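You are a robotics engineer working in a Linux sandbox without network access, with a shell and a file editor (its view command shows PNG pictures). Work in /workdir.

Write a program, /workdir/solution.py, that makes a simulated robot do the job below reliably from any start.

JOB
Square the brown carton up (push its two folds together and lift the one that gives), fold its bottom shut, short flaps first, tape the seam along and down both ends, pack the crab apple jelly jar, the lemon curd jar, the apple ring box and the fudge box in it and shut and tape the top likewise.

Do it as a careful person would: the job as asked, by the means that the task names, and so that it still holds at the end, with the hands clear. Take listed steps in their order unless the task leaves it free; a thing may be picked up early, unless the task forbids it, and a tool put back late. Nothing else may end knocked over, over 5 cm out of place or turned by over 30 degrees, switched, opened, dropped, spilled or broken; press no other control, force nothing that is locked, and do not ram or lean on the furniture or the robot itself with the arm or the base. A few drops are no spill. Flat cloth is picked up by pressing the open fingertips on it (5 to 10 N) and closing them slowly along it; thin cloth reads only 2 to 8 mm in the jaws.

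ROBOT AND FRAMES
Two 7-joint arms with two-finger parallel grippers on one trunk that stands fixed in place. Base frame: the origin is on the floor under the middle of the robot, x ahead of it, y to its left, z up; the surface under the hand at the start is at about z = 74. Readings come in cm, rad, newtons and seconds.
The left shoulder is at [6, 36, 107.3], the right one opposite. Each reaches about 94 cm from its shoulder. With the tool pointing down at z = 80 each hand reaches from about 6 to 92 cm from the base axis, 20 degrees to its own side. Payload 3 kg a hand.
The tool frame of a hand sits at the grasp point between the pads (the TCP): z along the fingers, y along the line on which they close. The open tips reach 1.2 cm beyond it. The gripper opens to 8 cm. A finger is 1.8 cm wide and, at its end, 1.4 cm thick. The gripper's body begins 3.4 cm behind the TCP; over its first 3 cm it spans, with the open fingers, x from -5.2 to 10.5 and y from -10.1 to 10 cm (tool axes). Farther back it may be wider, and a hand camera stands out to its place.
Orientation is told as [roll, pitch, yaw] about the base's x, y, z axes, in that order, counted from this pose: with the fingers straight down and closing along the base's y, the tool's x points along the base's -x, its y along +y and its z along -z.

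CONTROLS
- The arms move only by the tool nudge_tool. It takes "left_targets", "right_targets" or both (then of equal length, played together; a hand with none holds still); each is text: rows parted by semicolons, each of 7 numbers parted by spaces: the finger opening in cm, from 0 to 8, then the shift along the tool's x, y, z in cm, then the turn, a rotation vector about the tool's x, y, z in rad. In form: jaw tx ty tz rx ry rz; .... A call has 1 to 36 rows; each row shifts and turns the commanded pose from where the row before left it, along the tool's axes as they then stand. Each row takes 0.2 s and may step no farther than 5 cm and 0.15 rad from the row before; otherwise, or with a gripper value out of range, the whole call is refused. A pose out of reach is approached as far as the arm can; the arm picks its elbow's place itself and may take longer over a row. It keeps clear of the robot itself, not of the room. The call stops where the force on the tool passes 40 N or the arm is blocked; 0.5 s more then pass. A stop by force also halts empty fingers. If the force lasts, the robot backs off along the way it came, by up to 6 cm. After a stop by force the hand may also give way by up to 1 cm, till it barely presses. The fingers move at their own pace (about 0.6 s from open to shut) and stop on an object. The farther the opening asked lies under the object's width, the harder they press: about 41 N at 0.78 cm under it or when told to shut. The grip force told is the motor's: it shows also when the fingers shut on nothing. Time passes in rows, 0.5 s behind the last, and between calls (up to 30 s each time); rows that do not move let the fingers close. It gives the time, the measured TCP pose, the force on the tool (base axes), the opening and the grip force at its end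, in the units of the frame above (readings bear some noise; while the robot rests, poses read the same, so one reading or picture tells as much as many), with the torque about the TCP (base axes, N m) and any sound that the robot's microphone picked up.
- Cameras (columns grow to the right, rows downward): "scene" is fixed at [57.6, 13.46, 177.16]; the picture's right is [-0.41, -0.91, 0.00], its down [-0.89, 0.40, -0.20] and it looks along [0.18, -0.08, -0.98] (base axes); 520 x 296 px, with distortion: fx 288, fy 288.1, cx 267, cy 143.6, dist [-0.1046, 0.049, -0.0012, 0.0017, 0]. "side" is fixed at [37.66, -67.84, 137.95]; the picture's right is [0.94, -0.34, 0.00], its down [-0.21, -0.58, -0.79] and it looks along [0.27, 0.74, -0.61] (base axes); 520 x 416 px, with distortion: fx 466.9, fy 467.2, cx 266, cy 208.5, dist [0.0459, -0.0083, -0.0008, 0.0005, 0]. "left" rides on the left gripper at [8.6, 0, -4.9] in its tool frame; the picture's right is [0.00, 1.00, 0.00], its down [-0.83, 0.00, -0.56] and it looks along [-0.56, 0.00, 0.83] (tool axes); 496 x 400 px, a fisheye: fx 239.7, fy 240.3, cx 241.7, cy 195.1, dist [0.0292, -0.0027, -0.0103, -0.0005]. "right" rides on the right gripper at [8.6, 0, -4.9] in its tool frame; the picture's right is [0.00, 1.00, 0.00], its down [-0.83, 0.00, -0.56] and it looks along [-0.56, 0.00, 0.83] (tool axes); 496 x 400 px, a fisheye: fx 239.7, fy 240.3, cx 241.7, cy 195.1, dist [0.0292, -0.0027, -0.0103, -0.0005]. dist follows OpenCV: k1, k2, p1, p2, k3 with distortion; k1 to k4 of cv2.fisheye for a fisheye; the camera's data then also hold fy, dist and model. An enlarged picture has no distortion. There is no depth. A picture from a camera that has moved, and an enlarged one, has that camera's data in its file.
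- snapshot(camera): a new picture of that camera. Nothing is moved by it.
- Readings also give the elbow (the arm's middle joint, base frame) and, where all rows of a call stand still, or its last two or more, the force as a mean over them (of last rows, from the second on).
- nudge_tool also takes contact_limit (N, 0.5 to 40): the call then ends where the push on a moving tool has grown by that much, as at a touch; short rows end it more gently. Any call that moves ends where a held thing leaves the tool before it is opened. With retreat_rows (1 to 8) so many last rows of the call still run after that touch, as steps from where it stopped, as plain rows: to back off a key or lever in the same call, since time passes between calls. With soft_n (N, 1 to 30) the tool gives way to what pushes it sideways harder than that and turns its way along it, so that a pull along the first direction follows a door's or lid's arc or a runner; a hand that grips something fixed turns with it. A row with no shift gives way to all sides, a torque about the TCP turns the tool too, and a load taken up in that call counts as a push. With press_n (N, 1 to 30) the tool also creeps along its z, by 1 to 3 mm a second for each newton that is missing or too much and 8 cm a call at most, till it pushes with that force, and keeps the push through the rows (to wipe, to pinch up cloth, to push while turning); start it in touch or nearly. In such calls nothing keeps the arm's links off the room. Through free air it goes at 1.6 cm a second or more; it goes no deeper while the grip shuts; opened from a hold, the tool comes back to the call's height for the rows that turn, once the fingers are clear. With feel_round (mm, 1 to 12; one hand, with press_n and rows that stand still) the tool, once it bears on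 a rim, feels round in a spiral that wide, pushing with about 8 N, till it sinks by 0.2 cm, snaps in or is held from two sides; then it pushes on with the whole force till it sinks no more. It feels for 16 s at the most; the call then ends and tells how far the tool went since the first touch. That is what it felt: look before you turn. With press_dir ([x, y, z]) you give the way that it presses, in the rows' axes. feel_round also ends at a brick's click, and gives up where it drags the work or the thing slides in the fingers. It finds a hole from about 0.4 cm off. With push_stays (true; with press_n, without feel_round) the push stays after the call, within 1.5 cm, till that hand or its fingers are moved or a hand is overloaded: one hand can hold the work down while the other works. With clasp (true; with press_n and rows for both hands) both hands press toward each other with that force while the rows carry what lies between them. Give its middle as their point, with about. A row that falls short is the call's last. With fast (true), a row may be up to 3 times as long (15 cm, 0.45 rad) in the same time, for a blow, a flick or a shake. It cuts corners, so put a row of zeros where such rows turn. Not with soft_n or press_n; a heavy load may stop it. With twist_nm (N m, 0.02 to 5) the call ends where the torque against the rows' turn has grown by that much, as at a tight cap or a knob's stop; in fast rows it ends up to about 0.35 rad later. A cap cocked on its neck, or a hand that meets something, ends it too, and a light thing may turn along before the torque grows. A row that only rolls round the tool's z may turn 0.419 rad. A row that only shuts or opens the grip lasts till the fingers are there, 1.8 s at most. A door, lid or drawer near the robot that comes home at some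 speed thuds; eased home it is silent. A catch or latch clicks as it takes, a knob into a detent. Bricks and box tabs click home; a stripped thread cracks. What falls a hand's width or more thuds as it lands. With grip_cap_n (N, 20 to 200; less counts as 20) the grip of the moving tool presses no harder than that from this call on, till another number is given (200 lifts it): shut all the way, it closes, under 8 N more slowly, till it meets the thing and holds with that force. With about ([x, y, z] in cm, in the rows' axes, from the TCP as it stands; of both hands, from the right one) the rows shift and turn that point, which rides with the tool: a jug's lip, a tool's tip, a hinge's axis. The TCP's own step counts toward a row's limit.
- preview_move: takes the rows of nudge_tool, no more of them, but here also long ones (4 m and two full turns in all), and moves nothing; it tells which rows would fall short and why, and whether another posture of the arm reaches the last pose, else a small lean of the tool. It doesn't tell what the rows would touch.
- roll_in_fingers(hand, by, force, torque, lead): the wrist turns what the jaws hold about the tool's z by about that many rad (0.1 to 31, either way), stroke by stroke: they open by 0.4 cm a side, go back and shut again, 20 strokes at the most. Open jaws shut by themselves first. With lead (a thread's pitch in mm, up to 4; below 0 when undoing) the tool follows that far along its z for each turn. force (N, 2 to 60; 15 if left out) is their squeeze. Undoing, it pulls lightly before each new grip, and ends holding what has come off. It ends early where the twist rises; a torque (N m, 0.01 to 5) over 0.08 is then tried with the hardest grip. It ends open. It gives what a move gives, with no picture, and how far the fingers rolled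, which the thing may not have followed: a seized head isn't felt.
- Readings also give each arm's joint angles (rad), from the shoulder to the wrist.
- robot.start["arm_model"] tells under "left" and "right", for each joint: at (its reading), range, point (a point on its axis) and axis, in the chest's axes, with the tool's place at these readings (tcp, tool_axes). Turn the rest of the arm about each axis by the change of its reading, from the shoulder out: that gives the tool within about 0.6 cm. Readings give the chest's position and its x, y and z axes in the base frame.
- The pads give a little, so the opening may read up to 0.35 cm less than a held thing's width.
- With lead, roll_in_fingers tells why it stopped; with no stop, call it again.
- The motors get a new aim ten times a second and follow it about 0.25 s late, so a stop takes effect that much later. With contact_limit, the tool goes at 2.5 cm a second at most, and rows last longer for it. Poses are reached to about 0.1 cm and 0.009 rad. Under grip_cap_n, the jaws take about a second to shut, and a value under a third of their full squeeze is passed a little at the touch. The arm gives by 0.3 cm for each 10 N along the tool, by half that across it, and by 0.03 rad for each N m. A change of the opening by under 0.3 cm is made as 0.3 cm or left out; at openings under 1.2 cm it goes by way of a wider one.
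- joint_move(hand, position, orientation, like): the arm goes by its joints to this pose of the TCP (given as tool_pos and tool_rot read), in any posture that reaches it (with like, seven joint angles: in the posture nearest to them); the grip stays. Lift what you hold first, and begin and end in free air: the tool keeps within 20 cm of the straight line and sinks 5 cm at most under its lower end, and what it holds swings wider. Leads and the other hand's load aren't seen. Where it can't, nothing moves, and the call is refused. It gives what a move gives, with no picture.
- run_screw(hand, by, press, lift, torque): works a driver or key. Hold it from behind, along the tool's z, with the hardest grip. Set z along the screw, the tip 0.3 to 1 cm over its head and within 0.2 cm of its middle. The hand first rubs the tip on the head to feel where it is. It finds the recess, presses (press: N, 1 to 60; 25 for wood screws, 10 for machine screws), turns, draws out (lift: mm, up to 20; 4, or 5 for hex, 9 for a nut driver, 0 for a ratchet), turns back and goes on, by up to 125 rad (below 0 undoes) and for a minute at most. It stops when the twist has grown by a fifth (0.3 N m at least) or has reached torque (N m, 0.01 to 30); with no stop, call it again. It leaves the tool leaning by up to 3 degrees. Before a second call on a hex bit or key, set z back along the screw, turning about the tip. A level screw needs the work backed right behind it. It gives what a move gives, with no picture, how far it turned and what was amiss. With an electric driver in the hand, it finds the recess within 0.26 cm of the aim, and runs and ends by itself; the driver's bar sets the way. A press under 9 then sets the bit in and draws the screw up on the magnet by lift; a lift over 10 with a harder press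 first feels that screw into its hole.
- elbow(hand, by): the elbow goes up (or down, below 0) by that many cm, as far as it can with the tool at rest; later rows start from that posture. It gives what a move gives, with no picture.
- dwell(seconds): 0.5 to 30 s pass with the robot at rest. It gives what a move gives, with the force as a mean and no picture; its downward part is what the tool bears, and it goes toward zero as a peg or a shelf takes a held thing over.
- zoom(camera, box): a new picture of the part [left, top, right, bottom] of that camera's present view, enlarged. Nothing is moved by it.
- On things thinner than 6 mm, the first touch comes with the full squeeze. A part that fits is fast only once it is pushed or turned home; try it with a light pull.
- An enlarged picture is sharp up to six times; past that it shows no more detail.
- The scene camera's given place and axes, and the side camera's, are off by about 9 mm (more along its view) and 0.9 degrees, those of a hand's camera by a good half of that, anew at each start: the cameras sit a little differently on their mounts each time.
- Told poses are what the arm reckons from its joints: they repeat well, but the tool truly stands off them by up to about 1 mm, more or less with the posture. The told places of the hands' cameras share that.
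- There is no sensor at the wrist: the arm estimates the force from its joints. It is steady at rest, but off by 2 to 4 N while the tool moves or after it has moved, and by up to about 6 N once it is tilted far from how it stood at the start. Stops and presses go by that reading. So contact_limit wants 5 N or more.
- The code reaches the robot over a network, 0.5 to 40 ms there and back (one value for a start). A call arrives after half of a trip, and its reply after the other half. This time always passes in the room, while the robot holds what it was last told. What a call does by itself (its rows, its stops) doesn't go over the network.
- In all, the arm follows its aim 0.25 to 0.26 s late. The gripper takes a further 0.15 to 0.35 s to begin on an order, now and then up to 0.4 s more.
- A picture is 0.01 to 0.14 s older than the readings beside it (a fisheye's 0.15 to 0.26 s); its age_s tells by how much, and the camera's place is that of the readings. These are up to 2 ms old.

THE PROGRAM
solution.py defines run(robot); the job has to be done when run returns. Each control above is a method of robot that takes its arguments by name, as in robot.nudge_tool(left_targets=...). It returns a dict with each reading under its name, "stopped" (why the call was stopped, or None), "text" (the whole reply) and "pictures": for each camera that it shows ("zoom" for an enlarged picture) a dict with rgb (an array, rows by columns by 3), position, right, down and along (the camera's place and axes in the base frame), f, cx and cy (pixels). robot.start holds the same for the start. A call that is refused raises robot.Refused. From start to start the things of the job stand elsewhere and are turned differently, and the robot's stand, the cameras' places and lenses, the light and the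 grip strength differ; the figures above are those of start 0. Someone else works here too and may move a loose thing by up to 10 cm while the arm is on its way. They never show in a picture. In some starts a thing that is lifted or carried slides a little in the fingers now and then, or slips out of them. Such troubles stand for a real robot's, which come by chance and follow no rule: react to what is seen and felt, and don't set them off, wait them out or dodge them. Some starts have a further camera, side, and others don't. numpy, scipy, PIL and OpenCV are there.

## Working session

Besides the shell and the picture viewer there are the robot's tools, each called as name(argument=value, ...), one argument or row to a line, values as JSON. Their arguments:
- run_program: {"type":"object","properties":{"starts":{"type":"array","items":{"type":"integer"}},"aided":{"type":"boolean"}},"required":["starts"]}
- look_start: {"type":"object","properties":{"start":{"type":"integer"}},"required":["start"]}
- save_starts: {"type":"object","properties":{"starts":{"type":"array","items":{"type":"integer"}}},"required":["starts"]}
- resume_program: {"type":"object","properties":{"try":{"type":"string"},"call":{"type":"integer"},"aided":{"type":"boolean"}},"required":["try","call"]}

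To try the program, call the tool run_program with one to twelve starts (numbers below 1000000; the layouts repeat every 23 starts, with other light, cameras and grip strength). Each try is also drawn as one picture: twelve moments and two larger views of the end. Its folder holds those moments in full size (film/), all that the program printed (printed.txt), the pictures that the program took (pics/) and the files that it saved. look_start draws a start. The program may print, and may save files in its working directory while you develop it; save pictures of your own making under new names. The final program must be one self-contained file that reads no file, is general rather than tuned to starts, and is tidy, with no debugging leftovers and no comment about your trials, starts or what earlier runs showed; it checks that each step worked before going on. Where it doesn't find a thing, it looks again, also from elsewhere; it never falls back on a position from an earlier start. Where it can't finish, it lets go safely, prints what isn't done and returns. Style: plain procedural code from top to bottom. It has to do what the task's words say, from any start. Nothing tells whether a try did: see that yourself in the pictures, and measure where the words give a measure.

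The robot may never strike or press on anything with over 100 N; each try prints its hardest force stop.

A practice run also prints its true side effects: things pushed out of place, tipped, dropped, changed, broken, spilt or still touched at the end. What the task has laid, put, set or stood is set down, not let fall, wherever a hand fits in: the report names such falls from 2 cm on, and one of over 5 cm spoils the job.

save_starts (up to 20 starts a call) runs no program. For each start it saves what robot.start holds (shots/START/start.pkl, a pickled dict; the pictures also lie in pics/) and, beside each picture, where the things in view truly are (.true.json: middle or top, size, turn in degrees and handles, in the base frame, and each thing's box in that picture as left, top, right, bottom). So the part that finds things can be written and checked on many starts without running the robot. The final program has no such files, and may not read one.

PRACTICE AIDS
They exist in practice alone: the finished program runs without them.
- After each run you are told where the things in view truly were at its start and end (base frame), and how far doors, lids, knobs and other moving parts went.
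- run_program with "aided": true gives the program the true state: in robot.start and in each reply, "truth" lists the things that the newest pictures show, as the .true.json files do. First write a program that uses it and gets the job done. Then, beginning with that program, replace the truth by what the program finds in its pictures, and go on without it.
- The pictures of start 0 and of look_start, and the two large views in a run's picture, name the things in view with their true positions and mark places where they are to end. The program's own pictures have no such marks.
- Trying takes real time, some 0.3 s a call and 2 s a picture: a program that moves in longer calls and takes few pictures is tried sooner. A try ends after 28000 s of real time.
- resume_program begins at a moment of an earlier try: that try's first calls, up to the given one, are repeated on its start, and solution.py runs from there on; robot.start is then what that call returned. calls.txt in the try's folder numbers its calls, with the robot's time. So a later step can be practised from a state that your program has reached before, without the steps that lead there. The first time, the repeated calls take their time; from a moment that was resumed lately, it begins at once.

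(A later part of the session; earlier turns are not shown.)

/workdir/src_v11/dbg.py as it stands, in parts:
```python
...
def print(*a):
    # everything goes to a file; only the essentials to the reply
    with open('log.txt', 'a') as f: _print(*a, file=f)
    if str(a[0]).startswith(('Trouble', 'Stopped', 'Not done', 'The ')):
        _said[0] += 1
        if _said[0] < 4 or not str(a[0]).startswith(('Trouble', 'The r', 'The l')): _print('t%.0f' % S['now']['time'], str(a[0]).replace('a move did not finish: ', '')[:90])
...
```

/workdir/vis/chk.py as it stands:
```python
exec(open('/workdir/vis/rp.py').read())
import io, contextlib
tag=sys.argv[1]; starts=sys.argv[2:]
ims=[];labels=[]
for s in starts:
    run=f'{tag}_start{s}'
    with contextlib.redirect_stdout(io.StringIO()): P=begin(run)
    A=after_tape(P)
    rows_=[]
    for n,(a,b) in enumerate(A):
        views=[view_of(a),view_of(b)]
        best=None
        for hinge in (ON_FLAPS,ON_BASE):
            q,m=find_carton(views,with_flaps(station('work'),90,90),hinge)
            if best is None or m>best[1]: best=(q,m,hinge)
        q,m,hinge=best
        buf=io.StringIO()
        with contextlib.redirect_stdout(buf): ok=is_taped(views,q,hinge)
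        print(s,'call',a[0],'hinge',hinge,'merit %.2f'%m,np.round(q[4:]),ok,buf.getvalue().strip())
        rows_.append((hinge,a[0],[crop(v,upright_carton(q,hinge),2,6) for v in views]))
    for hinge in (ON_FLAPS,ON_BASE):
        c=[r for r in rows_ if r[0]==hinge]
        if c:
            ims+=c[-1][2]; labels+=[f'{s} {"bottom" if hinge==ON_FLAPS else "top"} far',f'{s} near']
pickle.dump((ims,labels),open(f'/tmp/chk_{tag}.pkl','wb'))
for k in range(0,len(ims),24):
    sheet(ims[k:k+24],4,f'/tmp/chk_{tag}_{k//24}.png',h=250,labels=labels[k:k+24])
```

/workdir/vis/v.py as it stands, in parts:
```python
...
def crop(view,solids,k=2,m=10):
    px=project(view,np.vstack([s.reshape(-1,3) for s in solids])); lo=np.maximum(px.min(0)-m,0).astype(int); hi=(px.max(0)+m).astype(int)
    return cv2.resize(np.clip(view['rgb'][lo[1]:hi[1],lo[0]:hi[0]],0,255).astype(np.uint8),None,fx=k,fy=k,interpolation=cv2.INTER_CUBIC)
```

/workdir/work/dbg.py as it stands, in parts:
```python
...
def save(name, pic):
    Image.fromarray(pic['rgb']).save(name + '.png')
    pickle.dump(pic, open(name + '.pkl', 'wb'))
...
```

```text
truly, parts that move: brown carton back bottom flap turns from 90 (shut) to 0 (open) degrees: 0 at the start, -1.5 to 90.3 on the way, 90 at the end; brown carton back wall turns from 90 (shut) to 0 (open) degrees: 178 at the start, 45 to 178 on the way, 92.5 at the end; brown carton right wall turns from 90 (shut) to 0 (open) degrees: 2 at the start, 2 to 135 on the way, 87.5 at the end; brown carton front bottom flap turns from 90 (shut) to 0 (open) degrees: 0 at the start, -0.7 to 90.3 on the way, 90 at the end; brown carton back top flap turns from 90 (shut) to 0 (open) degrees: 0 at the start, -125.9 to 90.3 on the way, 90 at the end; brown carton right top flap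 turns from 90 (shut) to 0 (open) degrees: -0 at the start, -125 to 102.2 on the way, 89.7 at the end; brown carton left bottom flap turns from 90 (shut) to 0 (open) degrees: 0 at the start, 0 to 114.1 on the way, 89.7 at the end; brown carton left wall turns from 90 (shut) to 0 (open) degrees: 2 at the start, 2 to 135 on the way, 87.5 at the end
The carton is packed and taped.

start 286: the program ran to its end; ended at 1048 s after 469 calls; force stops 0; side effects: none; picture: runs/111_start286/film.png
truly, at the start (base frame, cm): brown carton middle [67.3, 1.0, 74.2], turned -77.0 degrees; crab apple jelly jar middle [64.2, 31.7, 77.1], turned 142.0 degrees; brown carton inside top [63.2, 0.1, 81.8], turned -77.0 degrees; lemon curd jar middle [60.4, -31.9, 77.1], turned 33.0 degrees; apple ring box middle [91.9, 22.9, 77.0], turned 94.0 degrees; fudge box middle [79.2, -31.5, 76.0], turned -68.0 degrees; brown carton left bottom flap middle [58.6, 2.1, 74.8], turned to 0.0 degrees (shut 90.0, open 0.0); brown carton back bottom flap middle [62.3, -15.5, 75.1], turned to 0.0 degrees (shut 90.0, open 0.0); brown carton left wall middle [66.6, 4.0, 74.8], turned to 2.0 degrees (shut 90.0, open 0.0); brown carton front bottom flap middle [58.9, -0.9, 74.2], turned to 0.0 degrees (shut 90.0, open 0.0); brown carton back wall middle [70.7, -13.6, 75.1], turned to 178.0 degrees (shut 90.0, open 0.0); brown carton right wall middle [71.4, -16.5, 74.4], turned to 2.0 degrees (shut 90.0, open 0.0); brown carton left top flap middle [74.7, 5.8, 74.8], turned to 0.0 degrees (shut 90.0, open 0.0); brown carton front top flap middle [75.7, 3.0, 74.2], turned to 0.0 degrees (shut 90.0, open 0.0); brown carton right top flap middle [79.4, -14.6, 74.4], turned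 to -0.0 degrees (shut 90.0, open 0.0); brown carton back top flap middle [79.1, -11.6, 75.1], turned to 0.0 degrees (shut 90.0, open 0.0)
truly, at the end (base frame, cm): brown carton middle [73.4, -6.0, 79.0], turned -140.0 degrees; brown carton inside top [68.4, -0.1, 74.8], turned -140.0 degrees; lemon curd jar middle [69.5, 5.8, 77.8], turned 153.0 degrees; apple ring box middle [73.6, 0.6, 77.7], turned 130.0 degrees; fudge box middle [62.7, -1.5, 76.7], turned 131.0 degrees; brown carton right top flap middle [62.8, -4.6, 83.4], turned to 89.7 degrees (shut 90.0, open 0.0); brown carton right wall middle [60.0, -7.2, 79.0], turned to 87.5 degrees (shut 90.0, open 0.0); brown carton back top flap middle [65.5, 2.4, 83.8], turned to 89.9 degrees (shut 90.0, open 0.0); brown carton back wall middle [63.0, 5.4, 79.0], turned to 92.5 degrees (shut 90.0, open 0.0); brown carton front top flap middle [70.9, -3.1, 83.8], turned to 90.0 degrees (shut 90.0, open 0.0); brown carton left top flap middle [73.6, 4.0, 83.4], turned to 89.7 degrees (shut 90.0, open 0.0); brown carton left wall middle [76.4, 6.5, 79.0], turned to 87.5 degrees (shut 90.0, open 0.0); brown carton back bottom flap middle [65.5, 2.4, 74.2], turned to 90.0 degrees (shut 90.0, open 0.0); brown carton front bottom flap middle [70.9, -3.1, 74.2], turned to 90.0 degrees (shut 90.0, open 0.0); brown carton left bottom flap middle [73.6, 4.0, 74.5], turned to 89.7 degrees (shut 90.0, open 0.0)
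truly, parts that move: brown carton left bottom flap turns from 90 (shut) to 0 (open) degrees: 0 at the start, 0 to 112.9 on the way, 89.7 at the end; brown carton back bottom flap turns from 90 (shut) to 0 (open) degrees: 0 at the start, -1.5 to 90.3 on the way, 90 at the end; brown carton left wall turns from 90 (shut) to 0 (open) degrees: 2 at the start, 2 to 135 on the way, 87.5 at the end; brown carton front bottom flap turns from 90 (shut) to 0 (open) degrees: 0 at the start, -1 to 90.3 on the way, 90 at the end; brown carton back wall turns from 90 (shut) to 0 (open) degrees: 178 at the start, 45 to 178 on the way, 92.5 at the end; brown carton right wall turns from 90 (shut) to 0 (open) degrees: 2 at the start, 2 to 135 on the way, 87.5 at the end; brown carton left top flap turns from 90 (shut) to 0 (open) degrees: 0 at the start, -123.9 to 101.8 on the way, 89.7 at the end; brown carton front top flap turns from 90 (shut) to 0 (open) degrees: 0 at the start, -124.5 to 90.3 on the way, 90 at the end
The carton is packed and taped.

start 287: the program ran to its end; ended at 1063 s after 467 calls; force stops 0; side effects: none; picture: runs/111_start287/film.png
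truly, at the start (base frame, cm): brown carton middle [72.7, -8.6, 74.2], turned -88.0 degrees; crab apple jelly jar middle [60.7, 6.5, 77.1], turned 118.0 degrees; brown carton inside top [68.5, -8.8, 81.8], turned -88.0 degrees; lemon curd jar middle [63.8, -41.0, 77.1], turned -127.0 degrees; apple ring box middle [85.8, 15.0, 77.0], turned 17.0 degrees; fudge box middle [83.4, -40.4, 76.0], turned -100.0 degrees; brown carton left bottom flap middle [64.4, -5.9, 74.8], turned to 0.0 degrees (shut 90.0, open 0.0); red tape gun middle [77.9, 28.8, 76.9], turned 0.0 degrees; brown carton left wall middle [72.6, -5.6, 74.8], turned to 2.0 degrees (shut 90.0, open 0.0); brown carton front bottom flap middle [64.1, -9.0, 74.2], turned to 0.0 degrees (shut 90.0, open 0.0); brown carton left top flap middle [80.9, -5.3, 74.8], turned to 0.0 degrees (shut 90.0, open 0.0); brown carton front top flap middle [81.4, -8.3, 74.2], turned to 0.0 degrees (shut 90.0, open 0.0); brown carton back bottom flap middle [64.7, -23.9, 75.1], turned to 0.0 degrees (shut 90.0, open 0.0); brown carton back wall middle [73.3, -23.6, 75.1], turned to 178.0 degrees (shut 90.0, open 0.0)
truly, at the end (base frame, cm): brown carton middle [73.0, -6.7, 79.0], turned -140.0 degrees; crab apple jelly jar middle [66.8, -7.4, 77.8], turned 130.0 degrees; brown carton inside top [68.1, -0.8, 74.8], turned -140.0 degrees; lemon curd jar middle [68.5, 5.3, 77.8], turned 2.0 degrees; apple ring box middle [73.1, -0.5, 77.7], turned -50.0 degrees; fudge box middle [61.9, -1.9, 76.7], turned -51.0 degrees; brown carton right top flap middle [62.5, -5.2, 83.4], turned to 89.7 degrees (shut 90.0, open 0.0); brown carton right wall middle [59.6, -7.8, 79.0], turned to 87.5 degrees (shut 90.0, open 0.0);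 brown carton back top flap middle [65.2, 1.8, 83.8], turned to 89.9 degrees (shut 90.0, open 0.0); brown carton front top flap middle [70.6, -3.8, 83.8], turned to 90.0 degrees (shut 90.0, open 0.0); brown carton back wall middle [62.7, 4.7, 79.0], turned to 92.5 degrees (shut 90.0, open 0.0); red tape gun middle [78.2, 29.6, 76.9], turned 1.0 degrees; brown carton left top flap middle [73.3, 3.3, 83.4], turned to 89.7 degrees (shut 90.0, open 0.0); brown carton left wall middle [76.1, 5.8, 79.0], turned to 87.5 degrees (shut 90.0, open 0.0); brown carton back bottom flap middle [65.2, 1.8, 74.2], turned to 90.0 degrees (shut 90.0, open 0.0); brown carton front bottom flap middle [70.6, -3.8, 74.2], turned to 90.0 degrees (shut 90.0, open 0.0)
truly, parts that move: brown carton left bottom flap turns from 90 (shut) to 0 (open) degrees: 0 at the start, 0 to 112.9 on the way, 89.7 at the end; brown carton left wall turns from 90 (shut) to 0 (open) degrees: 2 at the start, 2 to 135 on the way, 87.5 at the end; brown carton front bottom flap turns from 90 (shut) to 0 (open) degrees: 0 at the start, -0.8 to 90.3 on the way, 90 at the end; brown carton left top flap turns from 90 (shut) to 0 (open) degrees: 0 at the start, -124.2 to 104 on the way, 89.7 at the end; brown carton front top flap turns from 90 (shut) to 0 (open) degrees: 0 at the start, -122.9 to 90.3 on the way, 90 at the end; brown carton back bottom flap turns from 90 (shut) to 0 (open) degrees: 0 at the start, -1.7 to 90.3 on the way, 90 at the end; brown carton back wall turns from 90 (shut) to 0 (open) degrees: 178 at the start, 45 to 178 on the way, 92.5 at the end; brown carton back top flap turns from 90 (shut) to 0 (open) degrees: 0 at the start, -126.7 to 90.3 on the way, 89.9 at the end
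The carton is packed and taped.

start 288: the program ran to its end; ended at 1155 s after 534 calls; force stops 0; side effects: none; picture: runs/111_start288/film.png
truly, at the start (base frame, cm): brown carton middle [67.4, 3.3, 74.2], turned -83.0 degrees; crab apple jelly jar middle [75.8, 23.5, 77.1], turned 23.0 degrees; brown carton inside top [63.2, 2.8, 81.8], turned -83.0 degrees; lemon curd jar middle [65.5, -27.2, 77.1], turned -123.0 degrees; apple ring box middle [87.3, 23.4, 77.0], turned -167.0 degrees; fudge box middle [75.0, -30.3, 76.0], turned -118.0 degrees; brown carton back bottom flap middle [60.7, -12.7, 75.1], turned to 0.0 degrees (shut 90.0, open 0.0); brown carton back wall middle [69.3, -11.6, 75.1], turned to 178.0 degrees (shut 90.0, open 0.0); brown carton left wall middle [67.0, 6.3, 74.8], turned to 2.0 degrees (shut 90.0, open 0.0); brown carton left top flap middle [75.2, 7.3, 74.8], turned to 0.0 degrees (shut 90.0, open 0.0); brown carton left bottom flap middle [58.8, 5.2, 74.8], turned to 0.0 degrees (shut 90.0, open 0.0); brown carton front top flap middle [76.0, 4.4, 74.2], turned to 0.0 degrees (shut 90.0, open 0.0); brown carton front bottom flap middle [58.8, 2.2, 74.2], turned to 0.0 degrees (shut 90.0, open 0.0); red tape gun middle [82.5, 38.7, 76.9], turned -4.0 degrees; brown carton back top flap middle [77.9, -10.5, 75.1], turned to 0.0 degrees (shut 90.0, open 0.0)
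truly, at the end (base frame, cm): brown carton middle [72.7, -6.7, 79.0], turned -141.0 degrees; crab apple jelly jar middle [66.5, -7.4, 77.8], turned 2.0 degrees; brown carton inside top [67.8, -0.8, 74.8], turned -141.0 degrees; lemon curd jar middle [68.7, 5.3, 77.8], turned -5.0 degrees; apple ring box middle [73.3, -0.2, 77.7], turned 130.0 degrees; fudge box middle [61.8, -2.0, 76.7], turned -50.0 degrees; brown carton right top flap middle [62.2, -5.3, 83.4], turned to 89.7 degrees (shut 90.0, open 0.0); brown carton right wall middle [59.3, -7.8, 79.0], turned to 87.5 degrees (shut 90.0, open 0.0); brown carton back top flap middle [64.9, 1.8, 83.8], turned to 89.9 degrees (shut 90.0, open 0.0); brown carton front top flap middle [70.3, -3.8, 83.8], turned to 90.0 degrees (shut 90.0, open 0.0); brown carton back wall middle [62.4, 4.7, 79.0], turned to 92.5 degrees (shut 90.0, open 0.0); brown carton left top flap middle [73.0, 3.2, 83.4], turned to 89.7 degrees (shut 90.0, open 0.0); brown carton left wall middle [75.8, 5.8, 79.0], turned to 87.5 degrees (shut 90.0, open 0.0); red tape gun middle [83.3, 38.7, 76.9], turned -1.0 degrees; brown carton back bottom flap middle [64.9, 1.8, 74.2], turned to 90.0 degrees (shut 90.0, open 0.0); brown carton front bottom flap middle [70.3, -3.8, 74.2], turned to 90.0 degrees (shut 90.0, open 0.0)
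truly, parts that move: brown carton back bottom flap turns from 90 (shut) to 0 (open) degrees: 0 at the start, -1.5 to 90.3 on the way, 90 at the end; brown carton back wall turns from 90 (shut) to 0 (open) degrees: 178 at the start, 45 to 178 on the way, 92.5 at the end; brown carton left wall turns from 90 (shut) to 0 (open) degrees: 2 at the start, 2 to 135 on the way, 87.5 at the end; brown carton left top flap turns from 90 (shut) to 0 (open) degrees: 0 at the start, -122.8 to 103.2 on the way, 89.7 at the end; brown carton left bottom flap turns from 90 (shut) to 0 (open) degrees: 0 at the start, 0 to 113.5 on the way, 89.7 at the end; brown carton front top flap turns from 90 (shut) to 0 (open) degrees: 0 at the start, -125.1 to 90.3 on the way, 90 at the end; brown carton front bottom flap turns from 90 (shut) to 0 (open) degrees: 0 at the start, -1.9 to 90.3 on the way, 90 at the end; brown carton back top flap turns from 90 (shut) to 0 (open) degrees: 0 at the start, -126.3 to 90.3 on the way, 89.9 at the end
Trouble: a move did not finish: stopped in row 1 (left hand): the held thing left the tool; the commanded pose is now the measured one
The carton is packed and taped.
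```

```bash
cd /workdir; cmp solution.py solution_v11.py && cmp solution.py runs/111_start288/solution.py && echo same; cd vis; python3 chk.py 111 277 278 279 280 281 282 283 284 285 286 287 288 2>&1 | sed 's/ call / /;s/ merit//;s/hinge //;s/\[[0-9. ]*\] //'; ls /tmp/chk_111*; for s in 277 280 284 288; do echo -n "== $s "; ls ../runs/111_start$s/pics/*.png | xargs -n1 basename | sed 's/.png//;s/_left/L/;s/_right/R/' | sort -n | grep -v '^0[01]' | tr '\n' ' '; echo; done
```

```text
same
277 261 17.05 0.60 True tape 0.77 [0.22 0.91]
277 590 9.8 0.65 True tape 0.78 [0.24 0.81]
278 252 17.05 0.61 True tape 0.72 [0.21 0.85]
278 517 9.8 0.65 True tape 0.71 [0.26 0.74]
279 262 17.05 0.60 True tape 0.76 [0.2  0.79]
279 532 9.8 0.65 True tape 0.74 [0.19 0.68]
280 254 17.05 0.60 True tape 0.72 [0.23 0.88]
281 254 17.05 0.59 True tape 0.72 [0.19 0.83]
281 516 9.8 0.62 True tape 0.7 [0.17 0.72]
282 239 17.05 0.62 True tape 0.75 [0.24 0.86]
282 501 9.8 0.67 True tape 0.75 [0.2  0.64]
283 255 17.05 0.59 True tape 0.73 [0.19 0.89]
283 517 9.8 0.63 True tape 0.7 [0.25 0.67]
284 259 17.05 0.58 True tape 0.75 [0.19 0.93]
284 592 9.8 0.64 True tape 0.74 [0.21 0.86]
285 253 17.05 0.63 True tape 0.77 [0.2  0.89]
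285 516 9.8 0.65 True tape 0.75 [0.21 0.74]
286 250 17.05 0.58 True tape 0.75 [0.22 0.86]
286 520 9.8 0.64 True tape 0.75 [0.21 0.8 ]
287 256 17.05 0.59 True tape 0.73 [0.2 0.9]
287 520 9.8 0.59 True tape 0.74 [0.22 0.8 ]
288 277 17.05 0.59 True tape 0.78 [0.2  0.94]
288 586 9.8 0.64 True tape 0.75 [0.24 0.88]
/tmp/chk_111.pkl
/tmp/chk_111_0.png
/tmp/chk_111_1.png
== 277 033R 048R 063L 078L 079R 089L 090R 108L 109R 127L 128R 143L 144R 156L 157R 176L 177R 185L 190L 200L 211R 221L 256L 261L 262R 271L 272R 289L 290R 304L 305R 319L 320R 325L 338L 341L 342R 347R 360R 363L 364R 369L 382L 385L 386R 391R 404R 407L 408R 419L 420R 431L 432R 450L 451R 458L 463L 479L 482L 485L 490L 503L 508L 509R 516L 521L 531L 541R 551L 584L 590L 591R 
== 280 033R 048L 063R 078L 079R 089L 090R 108L 109R 127L 128R 143L 144R 157L 158R 177L 178R 186L 191L 201L 212R 221L 248L 254L 255R 263L 264R 281L 282R 296L 297R 311L 312R 317L 330L 333L 334R 339R 352R 355L 356R 361L 374L 377L 378R 383R 396R 399L 400R 412L 413R 424L 425R 442L 443R 450L 455L 465L 474R 483L 508L 512L 515L 519L 522L 525L 528L 529R 540L 541R 546L 549L 552L 555L 556R 570L 574L 577L 581L 584L 587L 590L 591R 607L 610L 613L 619L 624L 625R 
== 284 033R 048R 063L 078L 079R 089L 090R 108L 109R 126L 127R 142L 143R 155L 156R 175L 176R 184L 189L 199L 209R 218L 254L 259L 260R 269L 270R 286L 287R 301L 302R 317L 318R 323L 336L 339L 340R 345R 358R 361L 362R 367R 370R 373R 376R 389R 392L 393R 398L 411L 414L 415R 420R 433R 436L 437R 442R 445R 448R 451R 464R 467L 468R 479L 480R 492L 493R 510L 511R 519L 524L 533L 545R 554L 587L 592L 593R 
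== 288 033R 048L 063L 078L 079R 089L 090R 108L 109R 127L 128R 143L 144R 156L 157R 176L 177R 193L 194R 202L 208L 217L 227R 237L 271L 277L 278R 286L 287R 304L 305R 319L 320R 334L 335R 340L 353L 356L 357R 362R 375R 378L 379R 384L 396L 399L 400R 405L 408L 411L 414L 427L 430L 431R 436R 449R 452L 453R 464L 465R 476L 477R 494L 495R 504L 505R 512L 517L 526L 538R 548L 581L 586L 587R 
```

View /tmp/chk_111_0.png

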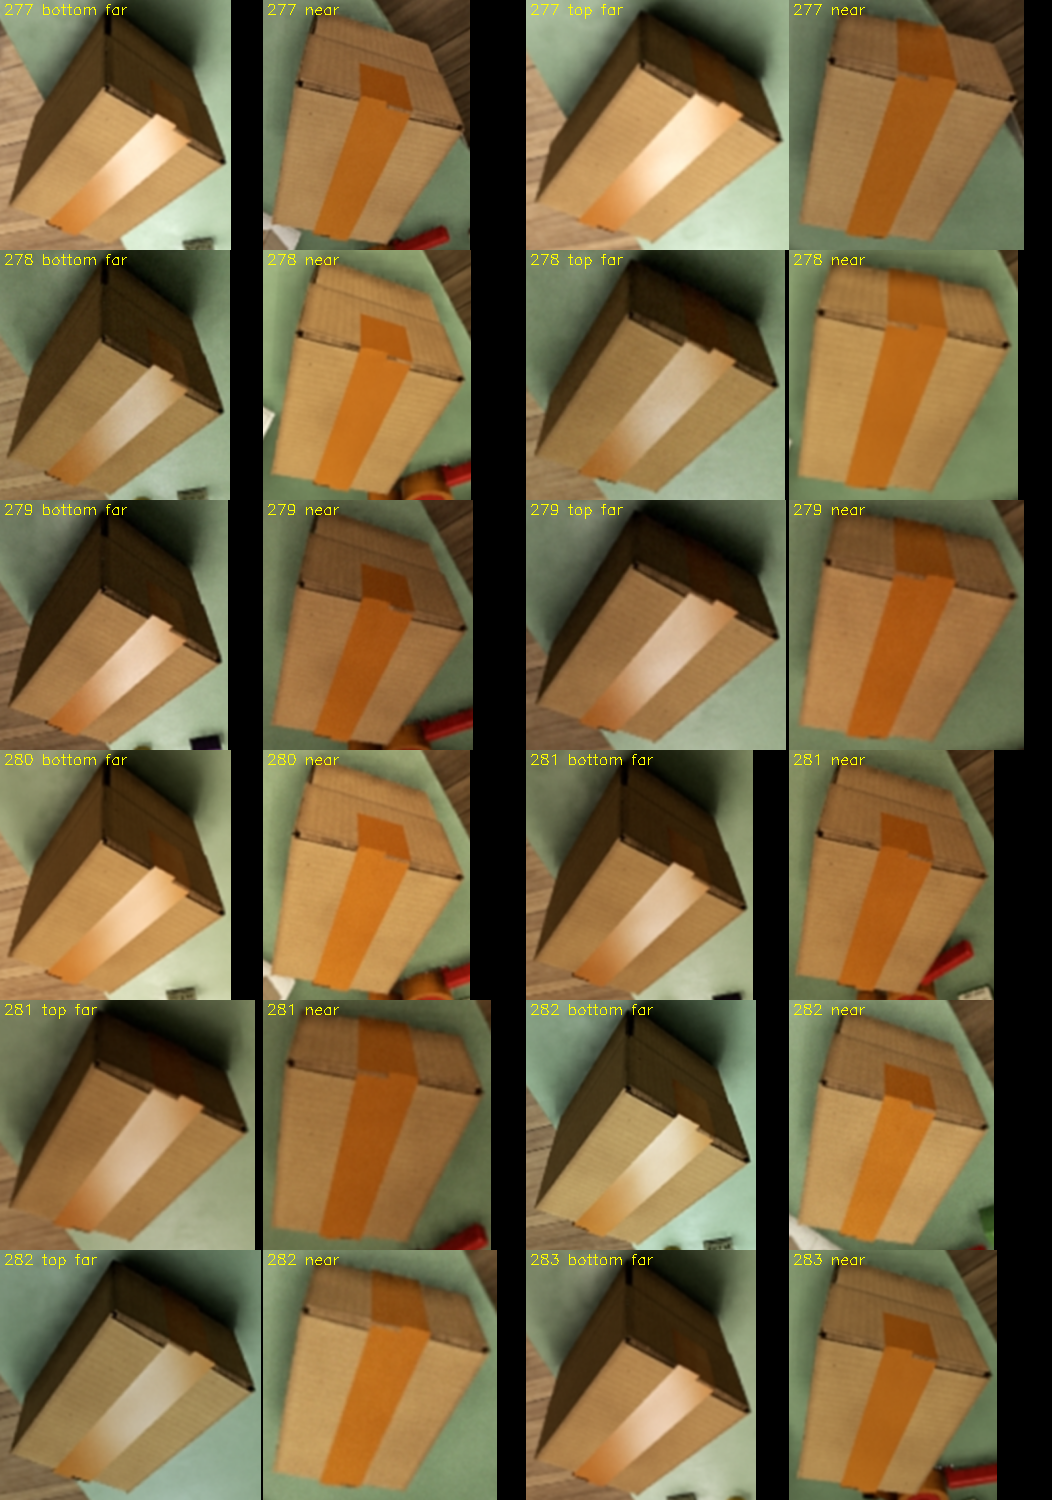

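View /tmp/chk_111_1.png

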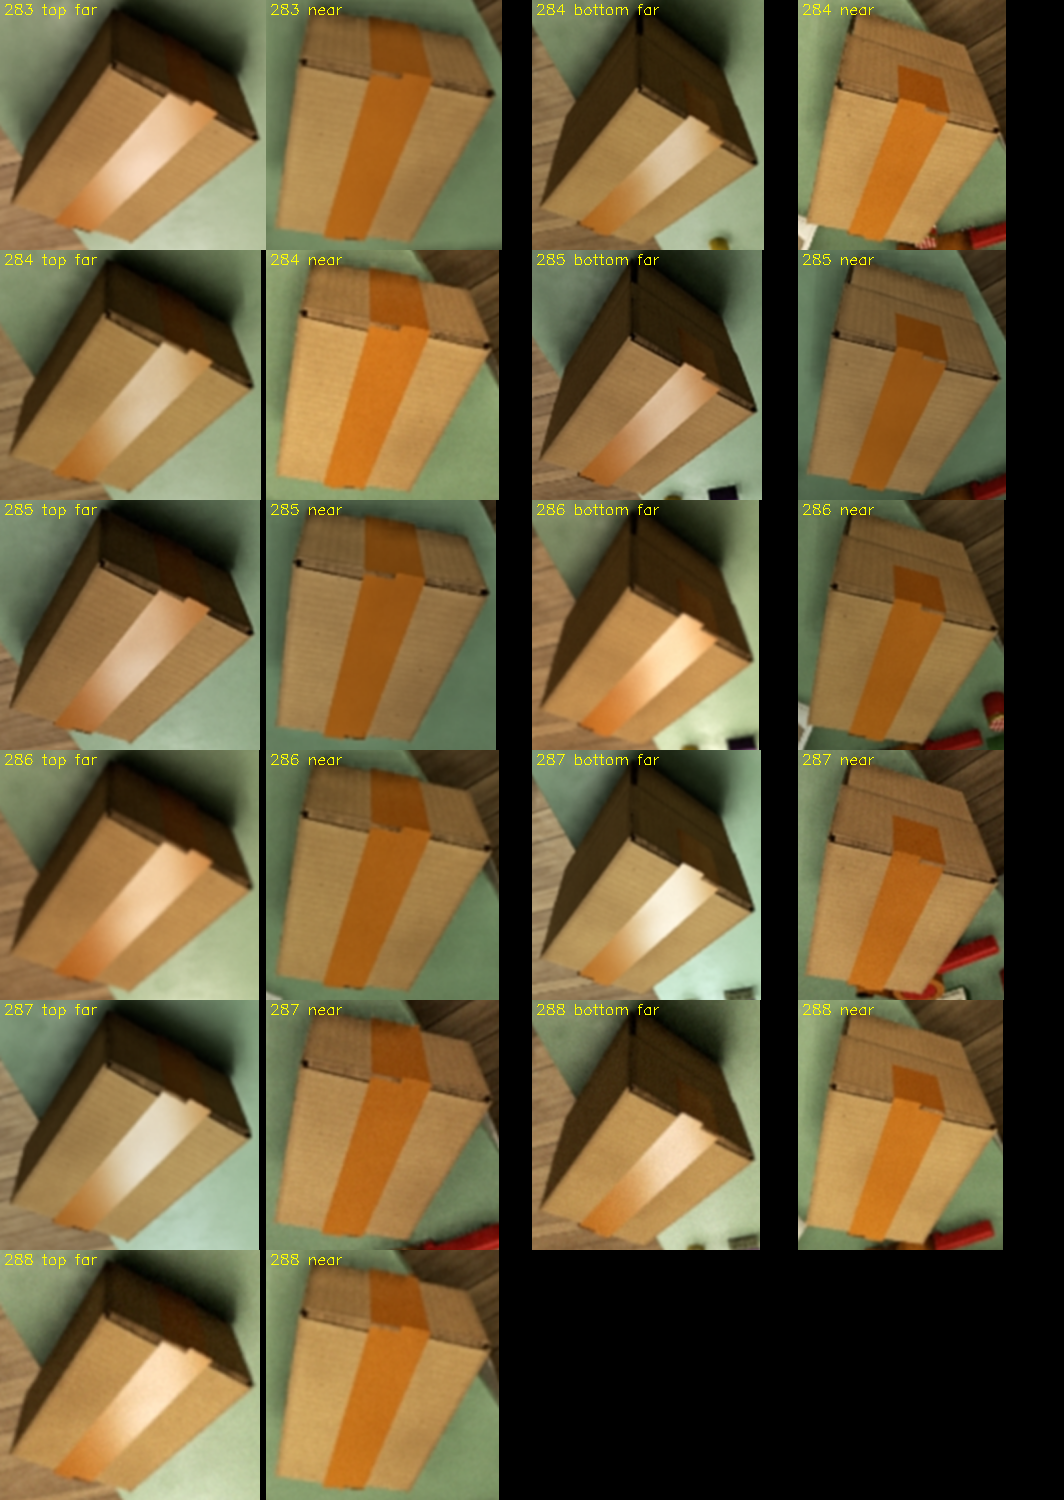

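```bash
cd /workdir; cmp solution.py solution_v11.py && echo same; cat vis/chk3.py; ls runs | tail -14; ls runs/111_start286/pics | grep -v json | sed -n '380,470p' | tr '\n' ' '; echo; cat runs/111_start286/printed.txt | head -40
```

```text
same
exec(open('/workdir/vis/rp.py').read())
tag=sys.argv[1]; L=[tuple(map(int,a.split('/'))) for a in sys.argv[2:]]
ims=[np.array(Image.open(glob.glob(f'/workdir/runs/{tag}_start{s}/pics/{n:03d}_*.png')[0]).convert('RGB')) for s,n in L]
sheet(ims,4,'/tmp/a.png',h=290,labels=[f'{s}/{n}' for s,n in L])
110_start275
110_start276
111_start277
111_start278
111_start279
111_start280
111_start281
111_start282
111_start283
111_start284
111_start285
111_start286
111_start287
111_start288

The carton is packed and taped.
```

```bash
cd /workdir; ls runs/111_start286/pics | grep png | tr '\n' ' '; echo; echo; ls runs/111_start280/pics | grep png | tr '\n' ' '; echo; cd vis; python3 chk3.py 111 280/624 280/625 280/399 277/482 280/515 280/577 284/370 284/445 288/408
```

```text
000_left.png 000_right.png 000_scene.png 000_side.png 004_left.png 005_right.png 009_left.png 010_right.png 013_left.png 014_right.png 018_right.png 033_right.png 048_left.png 064_left.png 065_right.png 075_left.png 076_right.png 095_left.png 096_right.png 114_left.png 115_right.png 130_left.png 131_right.png 144_left.png 145_right.png 164_left.png 165_right.png 173_left.png 178_left.png 188_left.png 199_right.png 209_left.png 244_left.png 250_left.png 251_right.png 259_left.png 260_right.png 277_left.png 278_right.png 292_left.png 293_right.png 307_left.png 308_right.png 313_left.png 326_left.png 329_left.png 330_right.png 335_right.png 348_right.png 351_left.png 352_right.png 357_left.png 370_left.png 373_left.png 374_right.png 379_right.png 392_right.png 395_left.png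 396_right.png 408_left.png 409_right.png 420_left.png 421_right.png 438_left.png 439_right.png 446_left.png 451_left.png 461_left.png 471_right.png 481_left.png 515_left.png 520_left.png 521_right.png 

000_left.png 000_right.png 000_scene.png 000_side.png 004_left.png 005_right.png 009_left.png 010_right.png 013_left.png 014_right.png 018_left.png 033_right.png 048_left.png 063_right.png 078_left.png 079_right.png 089_left.png 090_right.png 108_left.png 109_right.png 127_left.png 128_right.png 143_left.png 144_right.png 157_left.png 158_right.png 177_left.png 178_right.png 186_left.png 191_left.png 201_left.png 212_right.png 221_left.png 248_left.png 254_left.png 255_right.png 263_left.png 264_right.png 281_left.png 282_right.png 296_left.png 297_right.png 311_left.png 312_right.png 317_left.png 330_left.png 333_left.png 334_right.png 339_right.png 352_right.png 355_left.png 356_right.png 361_left.png 374_left.png 377_left.png 378_right.png 383_right.png 396_right.png 399_left.png 400_right.png 412_left.png 413_right.png 424_left.png 425_right.png 442_left.png 443_right.png 450_left.png 455_left.png 465_left.png 474_right.png 483_left.png 508_left.png 512_left.png 515_left.png 519_left.png 522_left.png 525_left.png 528_left.png 529_right.png 540_left.png 541_right.png 546_left.png 549_left.png 552_left.png 555_left.png 556_right.png 570_left.png 574_left.png 577_left.png 581_left.png 584_left.png 587_left.png 590_left.png 591_right.png 607_left.png 610_left.png 613_left.png 619_left.png 624_left.png 625_right.png 
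```

View /tmp/a.png

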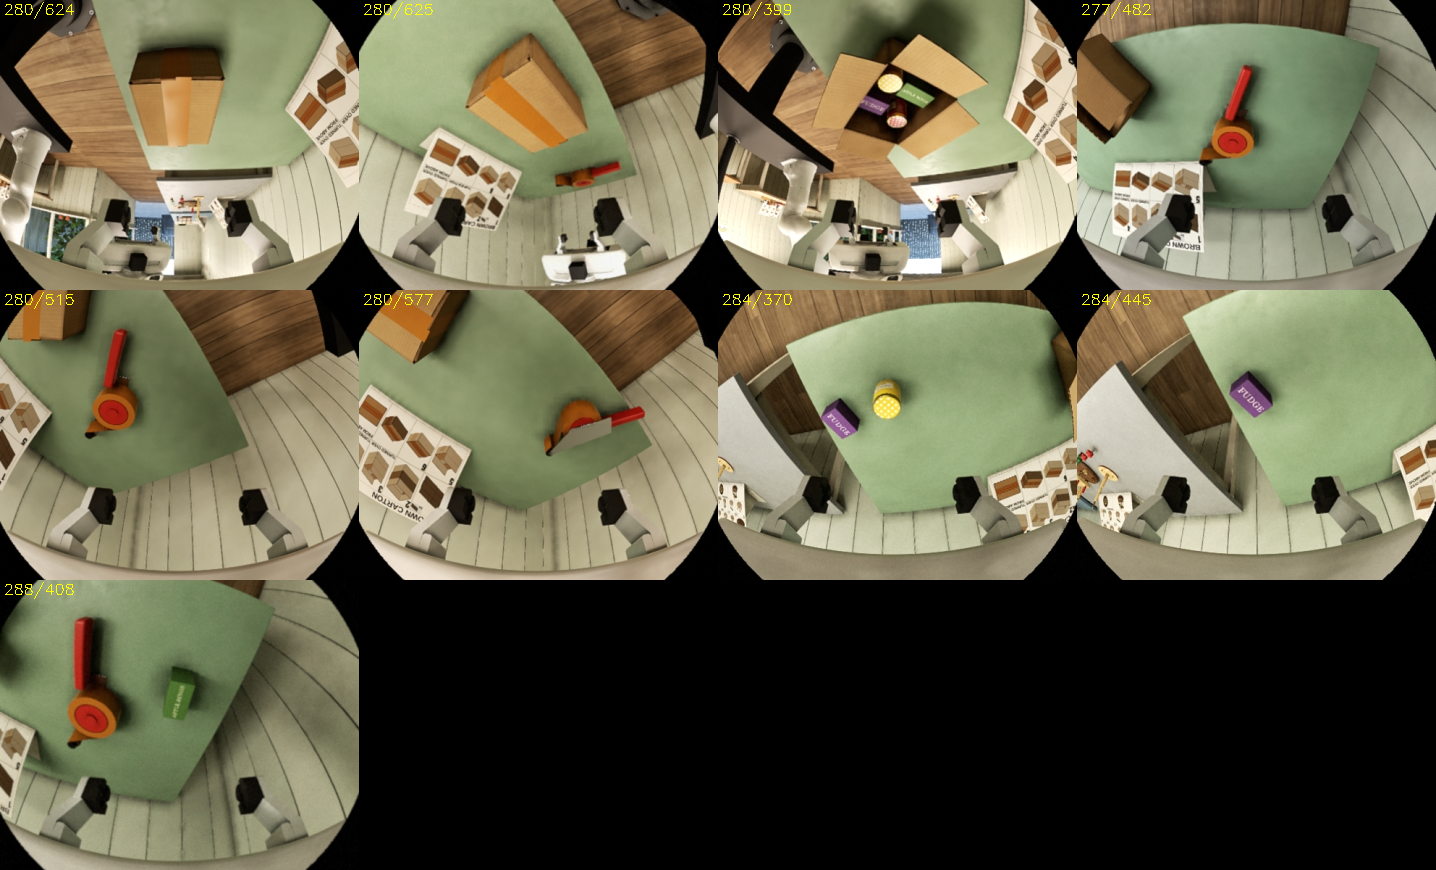

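```bash
cd /workdir; python3 - <<'E'
from PIL import Image, ImageDraw
import numpy as np, glob, re, os
a=Image.open('runs/111_start280/pics/624_left.png').convert('RGB').crop((150,40,340,230)).resize((570,570),Image.LANCZOS)
b=Image.open('runs/111_start280/pics/625_right.png').convert('RGB').crop((135,30,335,230)).resize((570,570),Image.LANCZOS)
a=Image.fromarray((255*(np.array(a)/255.)**0.55).astype('uint8'))
W=Image.new('RGB',(1140,570)); W.paste(a,(0,0)); W.paste(b,(570,0)); W.save('/tmp/b280.png')
# last look into each carton before the top is folded
for s in range(277,289):
    fs=sorted(glob.glob(f'runs/111_start{s}/pics/*.png'))
    print(s,[os.path.basename(f)[:-4] for f in fs if 360<int(os.path.basename(f)[:3])<500 and 'left' in f])
E
```

```text
277 ['363_left', '369_left', '382_left', '385_left', '407_left', '419_left', '431_left', '450_left', '458_left', '463_left', '479_left', '482_left', '485_left', '490_left']
278 ['363_left', '376_left', '379_left', '401_left', '413_left', '425_left', '444_left', '452_left', '457_left', '467_left', '486_left']
279 ['363_left', '370_left', '382_left', '385_left', '407_left', '420_left', '432_left', '450_left', '458_left', '463_left', '473_left', '493_left']
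280 ['361_left', '374_left', '377_left', '399_left', '412_left', '424_left', '442_left', '450_left', '455_left', '465_left', '483_left']
281 ['362_left', '374_left', '377_left', '399_left', '412_left', '424_left', '442_left', '451_left', '456_left', '465_left', '486_left']
282 ['363_left', '384_left', '396_left', '409_left', '428_left', '436_left', '441_left', '451_left', '470_left', '495_left']
283 ['362_left', '375_left', '378_left', '400_left', '413_left', '425_left', '443_left', '451_left', '456_left', '466_left', '486_left']
284 ['361_left', '392_left', '398_left', '411_left', '414_left', '436_left', '467_left', '479_left', '492_left']
285 ['373_left', '376_left', '398_left', '411_left', '423_left', '441_left', '449_left', '454_left', '464_left', '485_left']
286 ['370_left', '373_left', '395_left', '408_left', '420_left', '438_left', '446_left', '451_left', '461_left', '481_left']
287 ['363_left', '376_left', '379_left', '401_left', '414_left', '426_left', '445_left', '453_left', '458_left', '468_left', '489_left']
288 ['378_left', '384_left', '396_left', '399_left', '405_left', '408_left', '411_left', '414_left', '427_left', '430_left', '452_left', '464_left', '476_left', '494_left']
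```

View /tmp/b280.png

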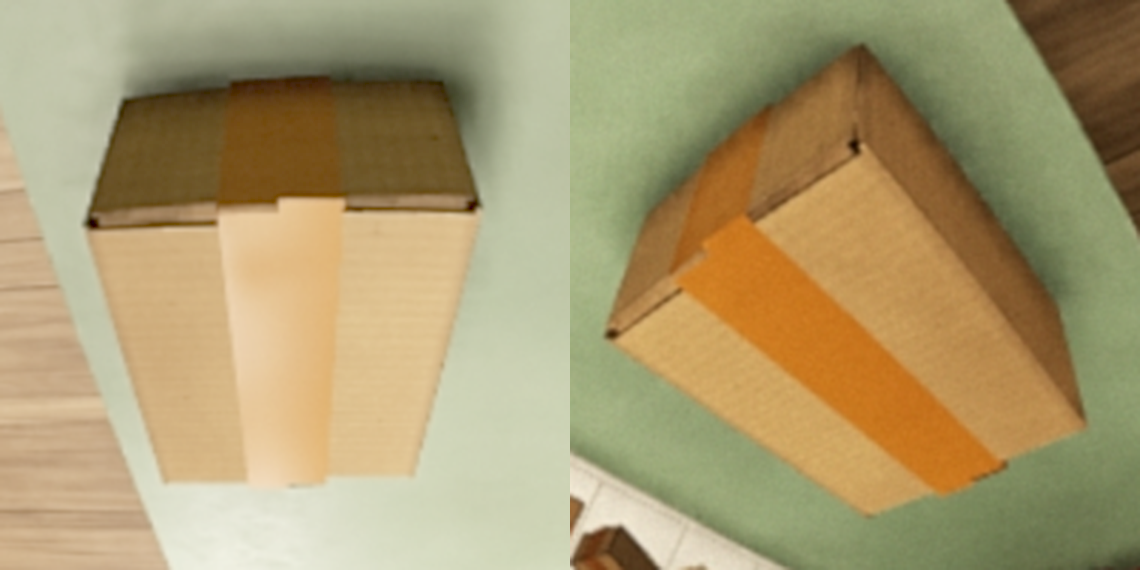

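```bash
cd /workdir; python3 - <<'E'
from PIL import Image, ImageDraw
import numpy as np, glob
L={277:407,278:401,279:407,280:399,281:399,282:384,283:400,284:467,285:398,286:395,287:401,288:452}
W=Image.new('RGB',(4*360,3*360))
for i,(s,n) in enumerate(L.items()):
    im=Image.open(glob.glob(f'runs/111_start{s}/pics/{n:03d}_left.png')[0]).convert('RGB').crop((150,40,340,230)).resize((360,360),Image.LANCZOS)
    im=Image.fromarray((255*(np.array(im)/255.)**0.7).astype('uint8'))
    ImageDraw.Draw(im).text((4,4),f'{s}/{n}',fill=(255,0,0))
    W.paste(im,(i%4*360,i//4*360))
W.save('/tmp/inside.png')
E
for s in $(seq 277 288); do echo "== $s"; cat runs/111_start$s/printed.txt; done
echo; grep -n -i -E "open\(|pickle|truth|np\.load|imread|imwrite|\.save\(" solution.py; python3 -m py_compile solution.py && echo compiles
echo; sed -n '500,625p' runs/111_start280/calls.txt | cut -c1-150 | grep -n -i -E "leav|left the|thud|stop|slip" | head
```

```text
== 277
Trouble: a move did not finish: stopped in row 10 (left hand): the held thing left the tool; the commanded pose is now the measured one
The carton is packed and taped.
== 278
The carton is packed and taped.
== 279
The carton is packed and taped.
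== 280
Trouble: a move did not finish: stopped in row 23 (left hand): the held thing left the tool; the commanded pose is now the measured one
Trouble: a move did not finish: stopped in row 22 (left hand): the held thing left the tool; the commanded pose is now the measured one
The carton is packed and taped.
== 281
The carton is packed and taped.
== 282
The carton is packed and taped.
== 283
The carton is packed and taped.
== 284
Trouble: a move did not finish: stopped in row 4 (right hand): the held thing left the tool; the commanded pose is now the measured one
Trouble: a move did not finish: stopped in row 1 (right hand): the held thing left the tool; the commanded pose is now the measured one
The carton is packed and taped.
== 285
The carton is packed and taped.
== 286
The carton is packed and taped.
== 287
The carton is packed and taped.
== 288
Trouble: a move did not finish: stopped in row 1 (left hand): the held thing left the tool; the commanded pose is now the measured one
The carton is packed and taped.

compiles
```

View /tmp/inside.png

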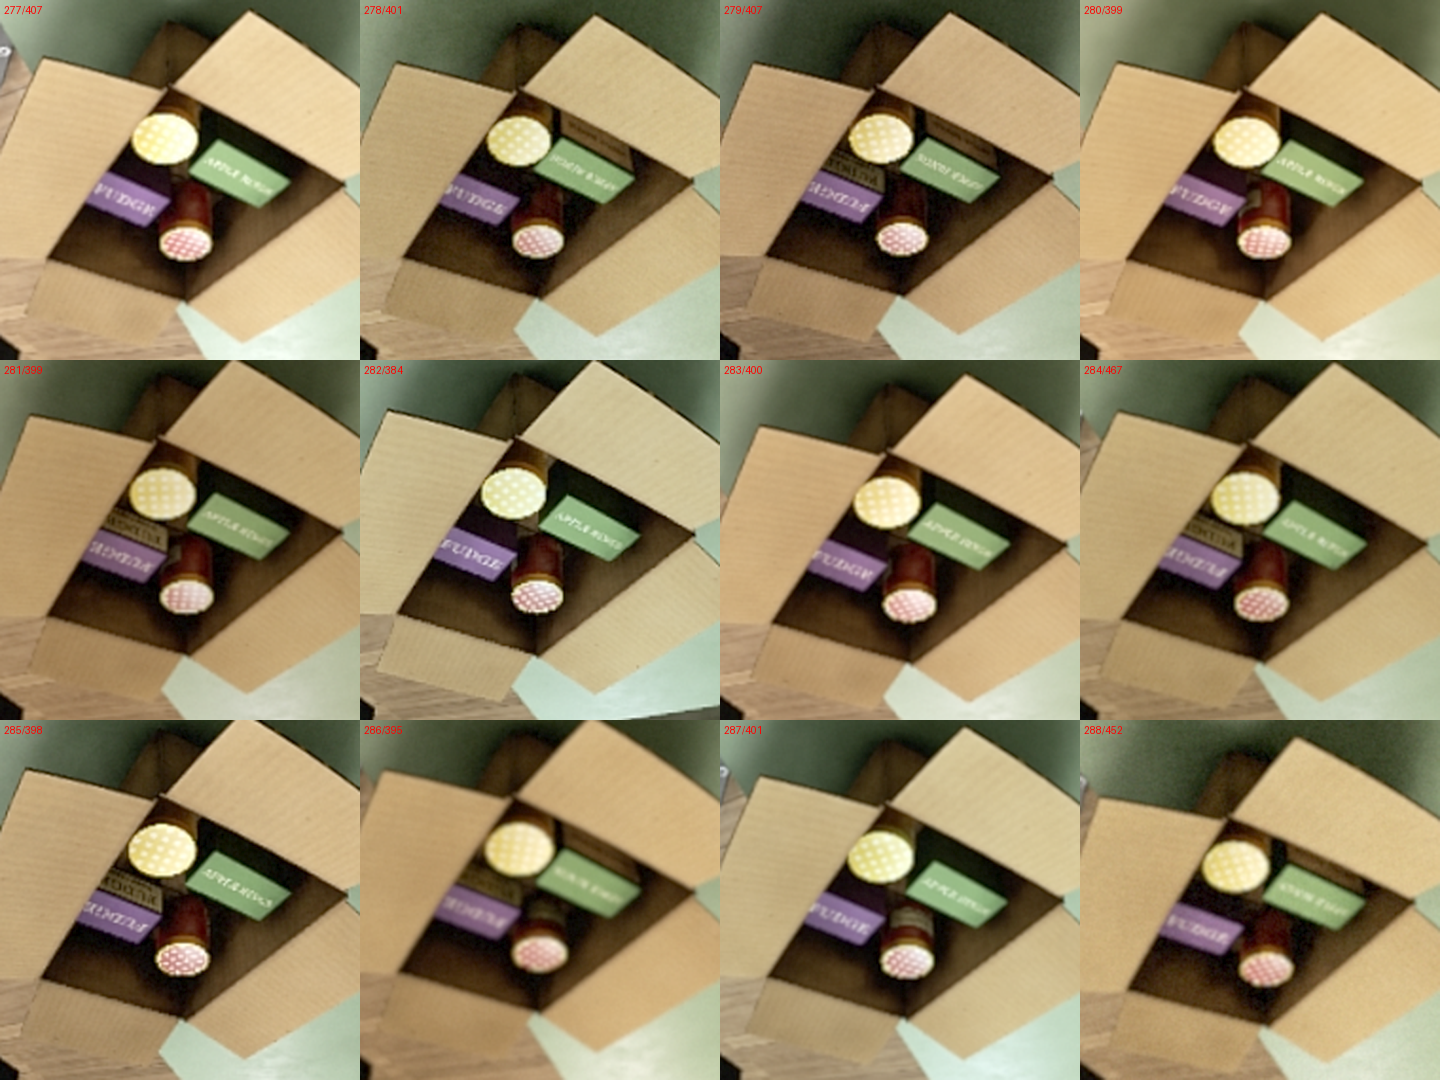

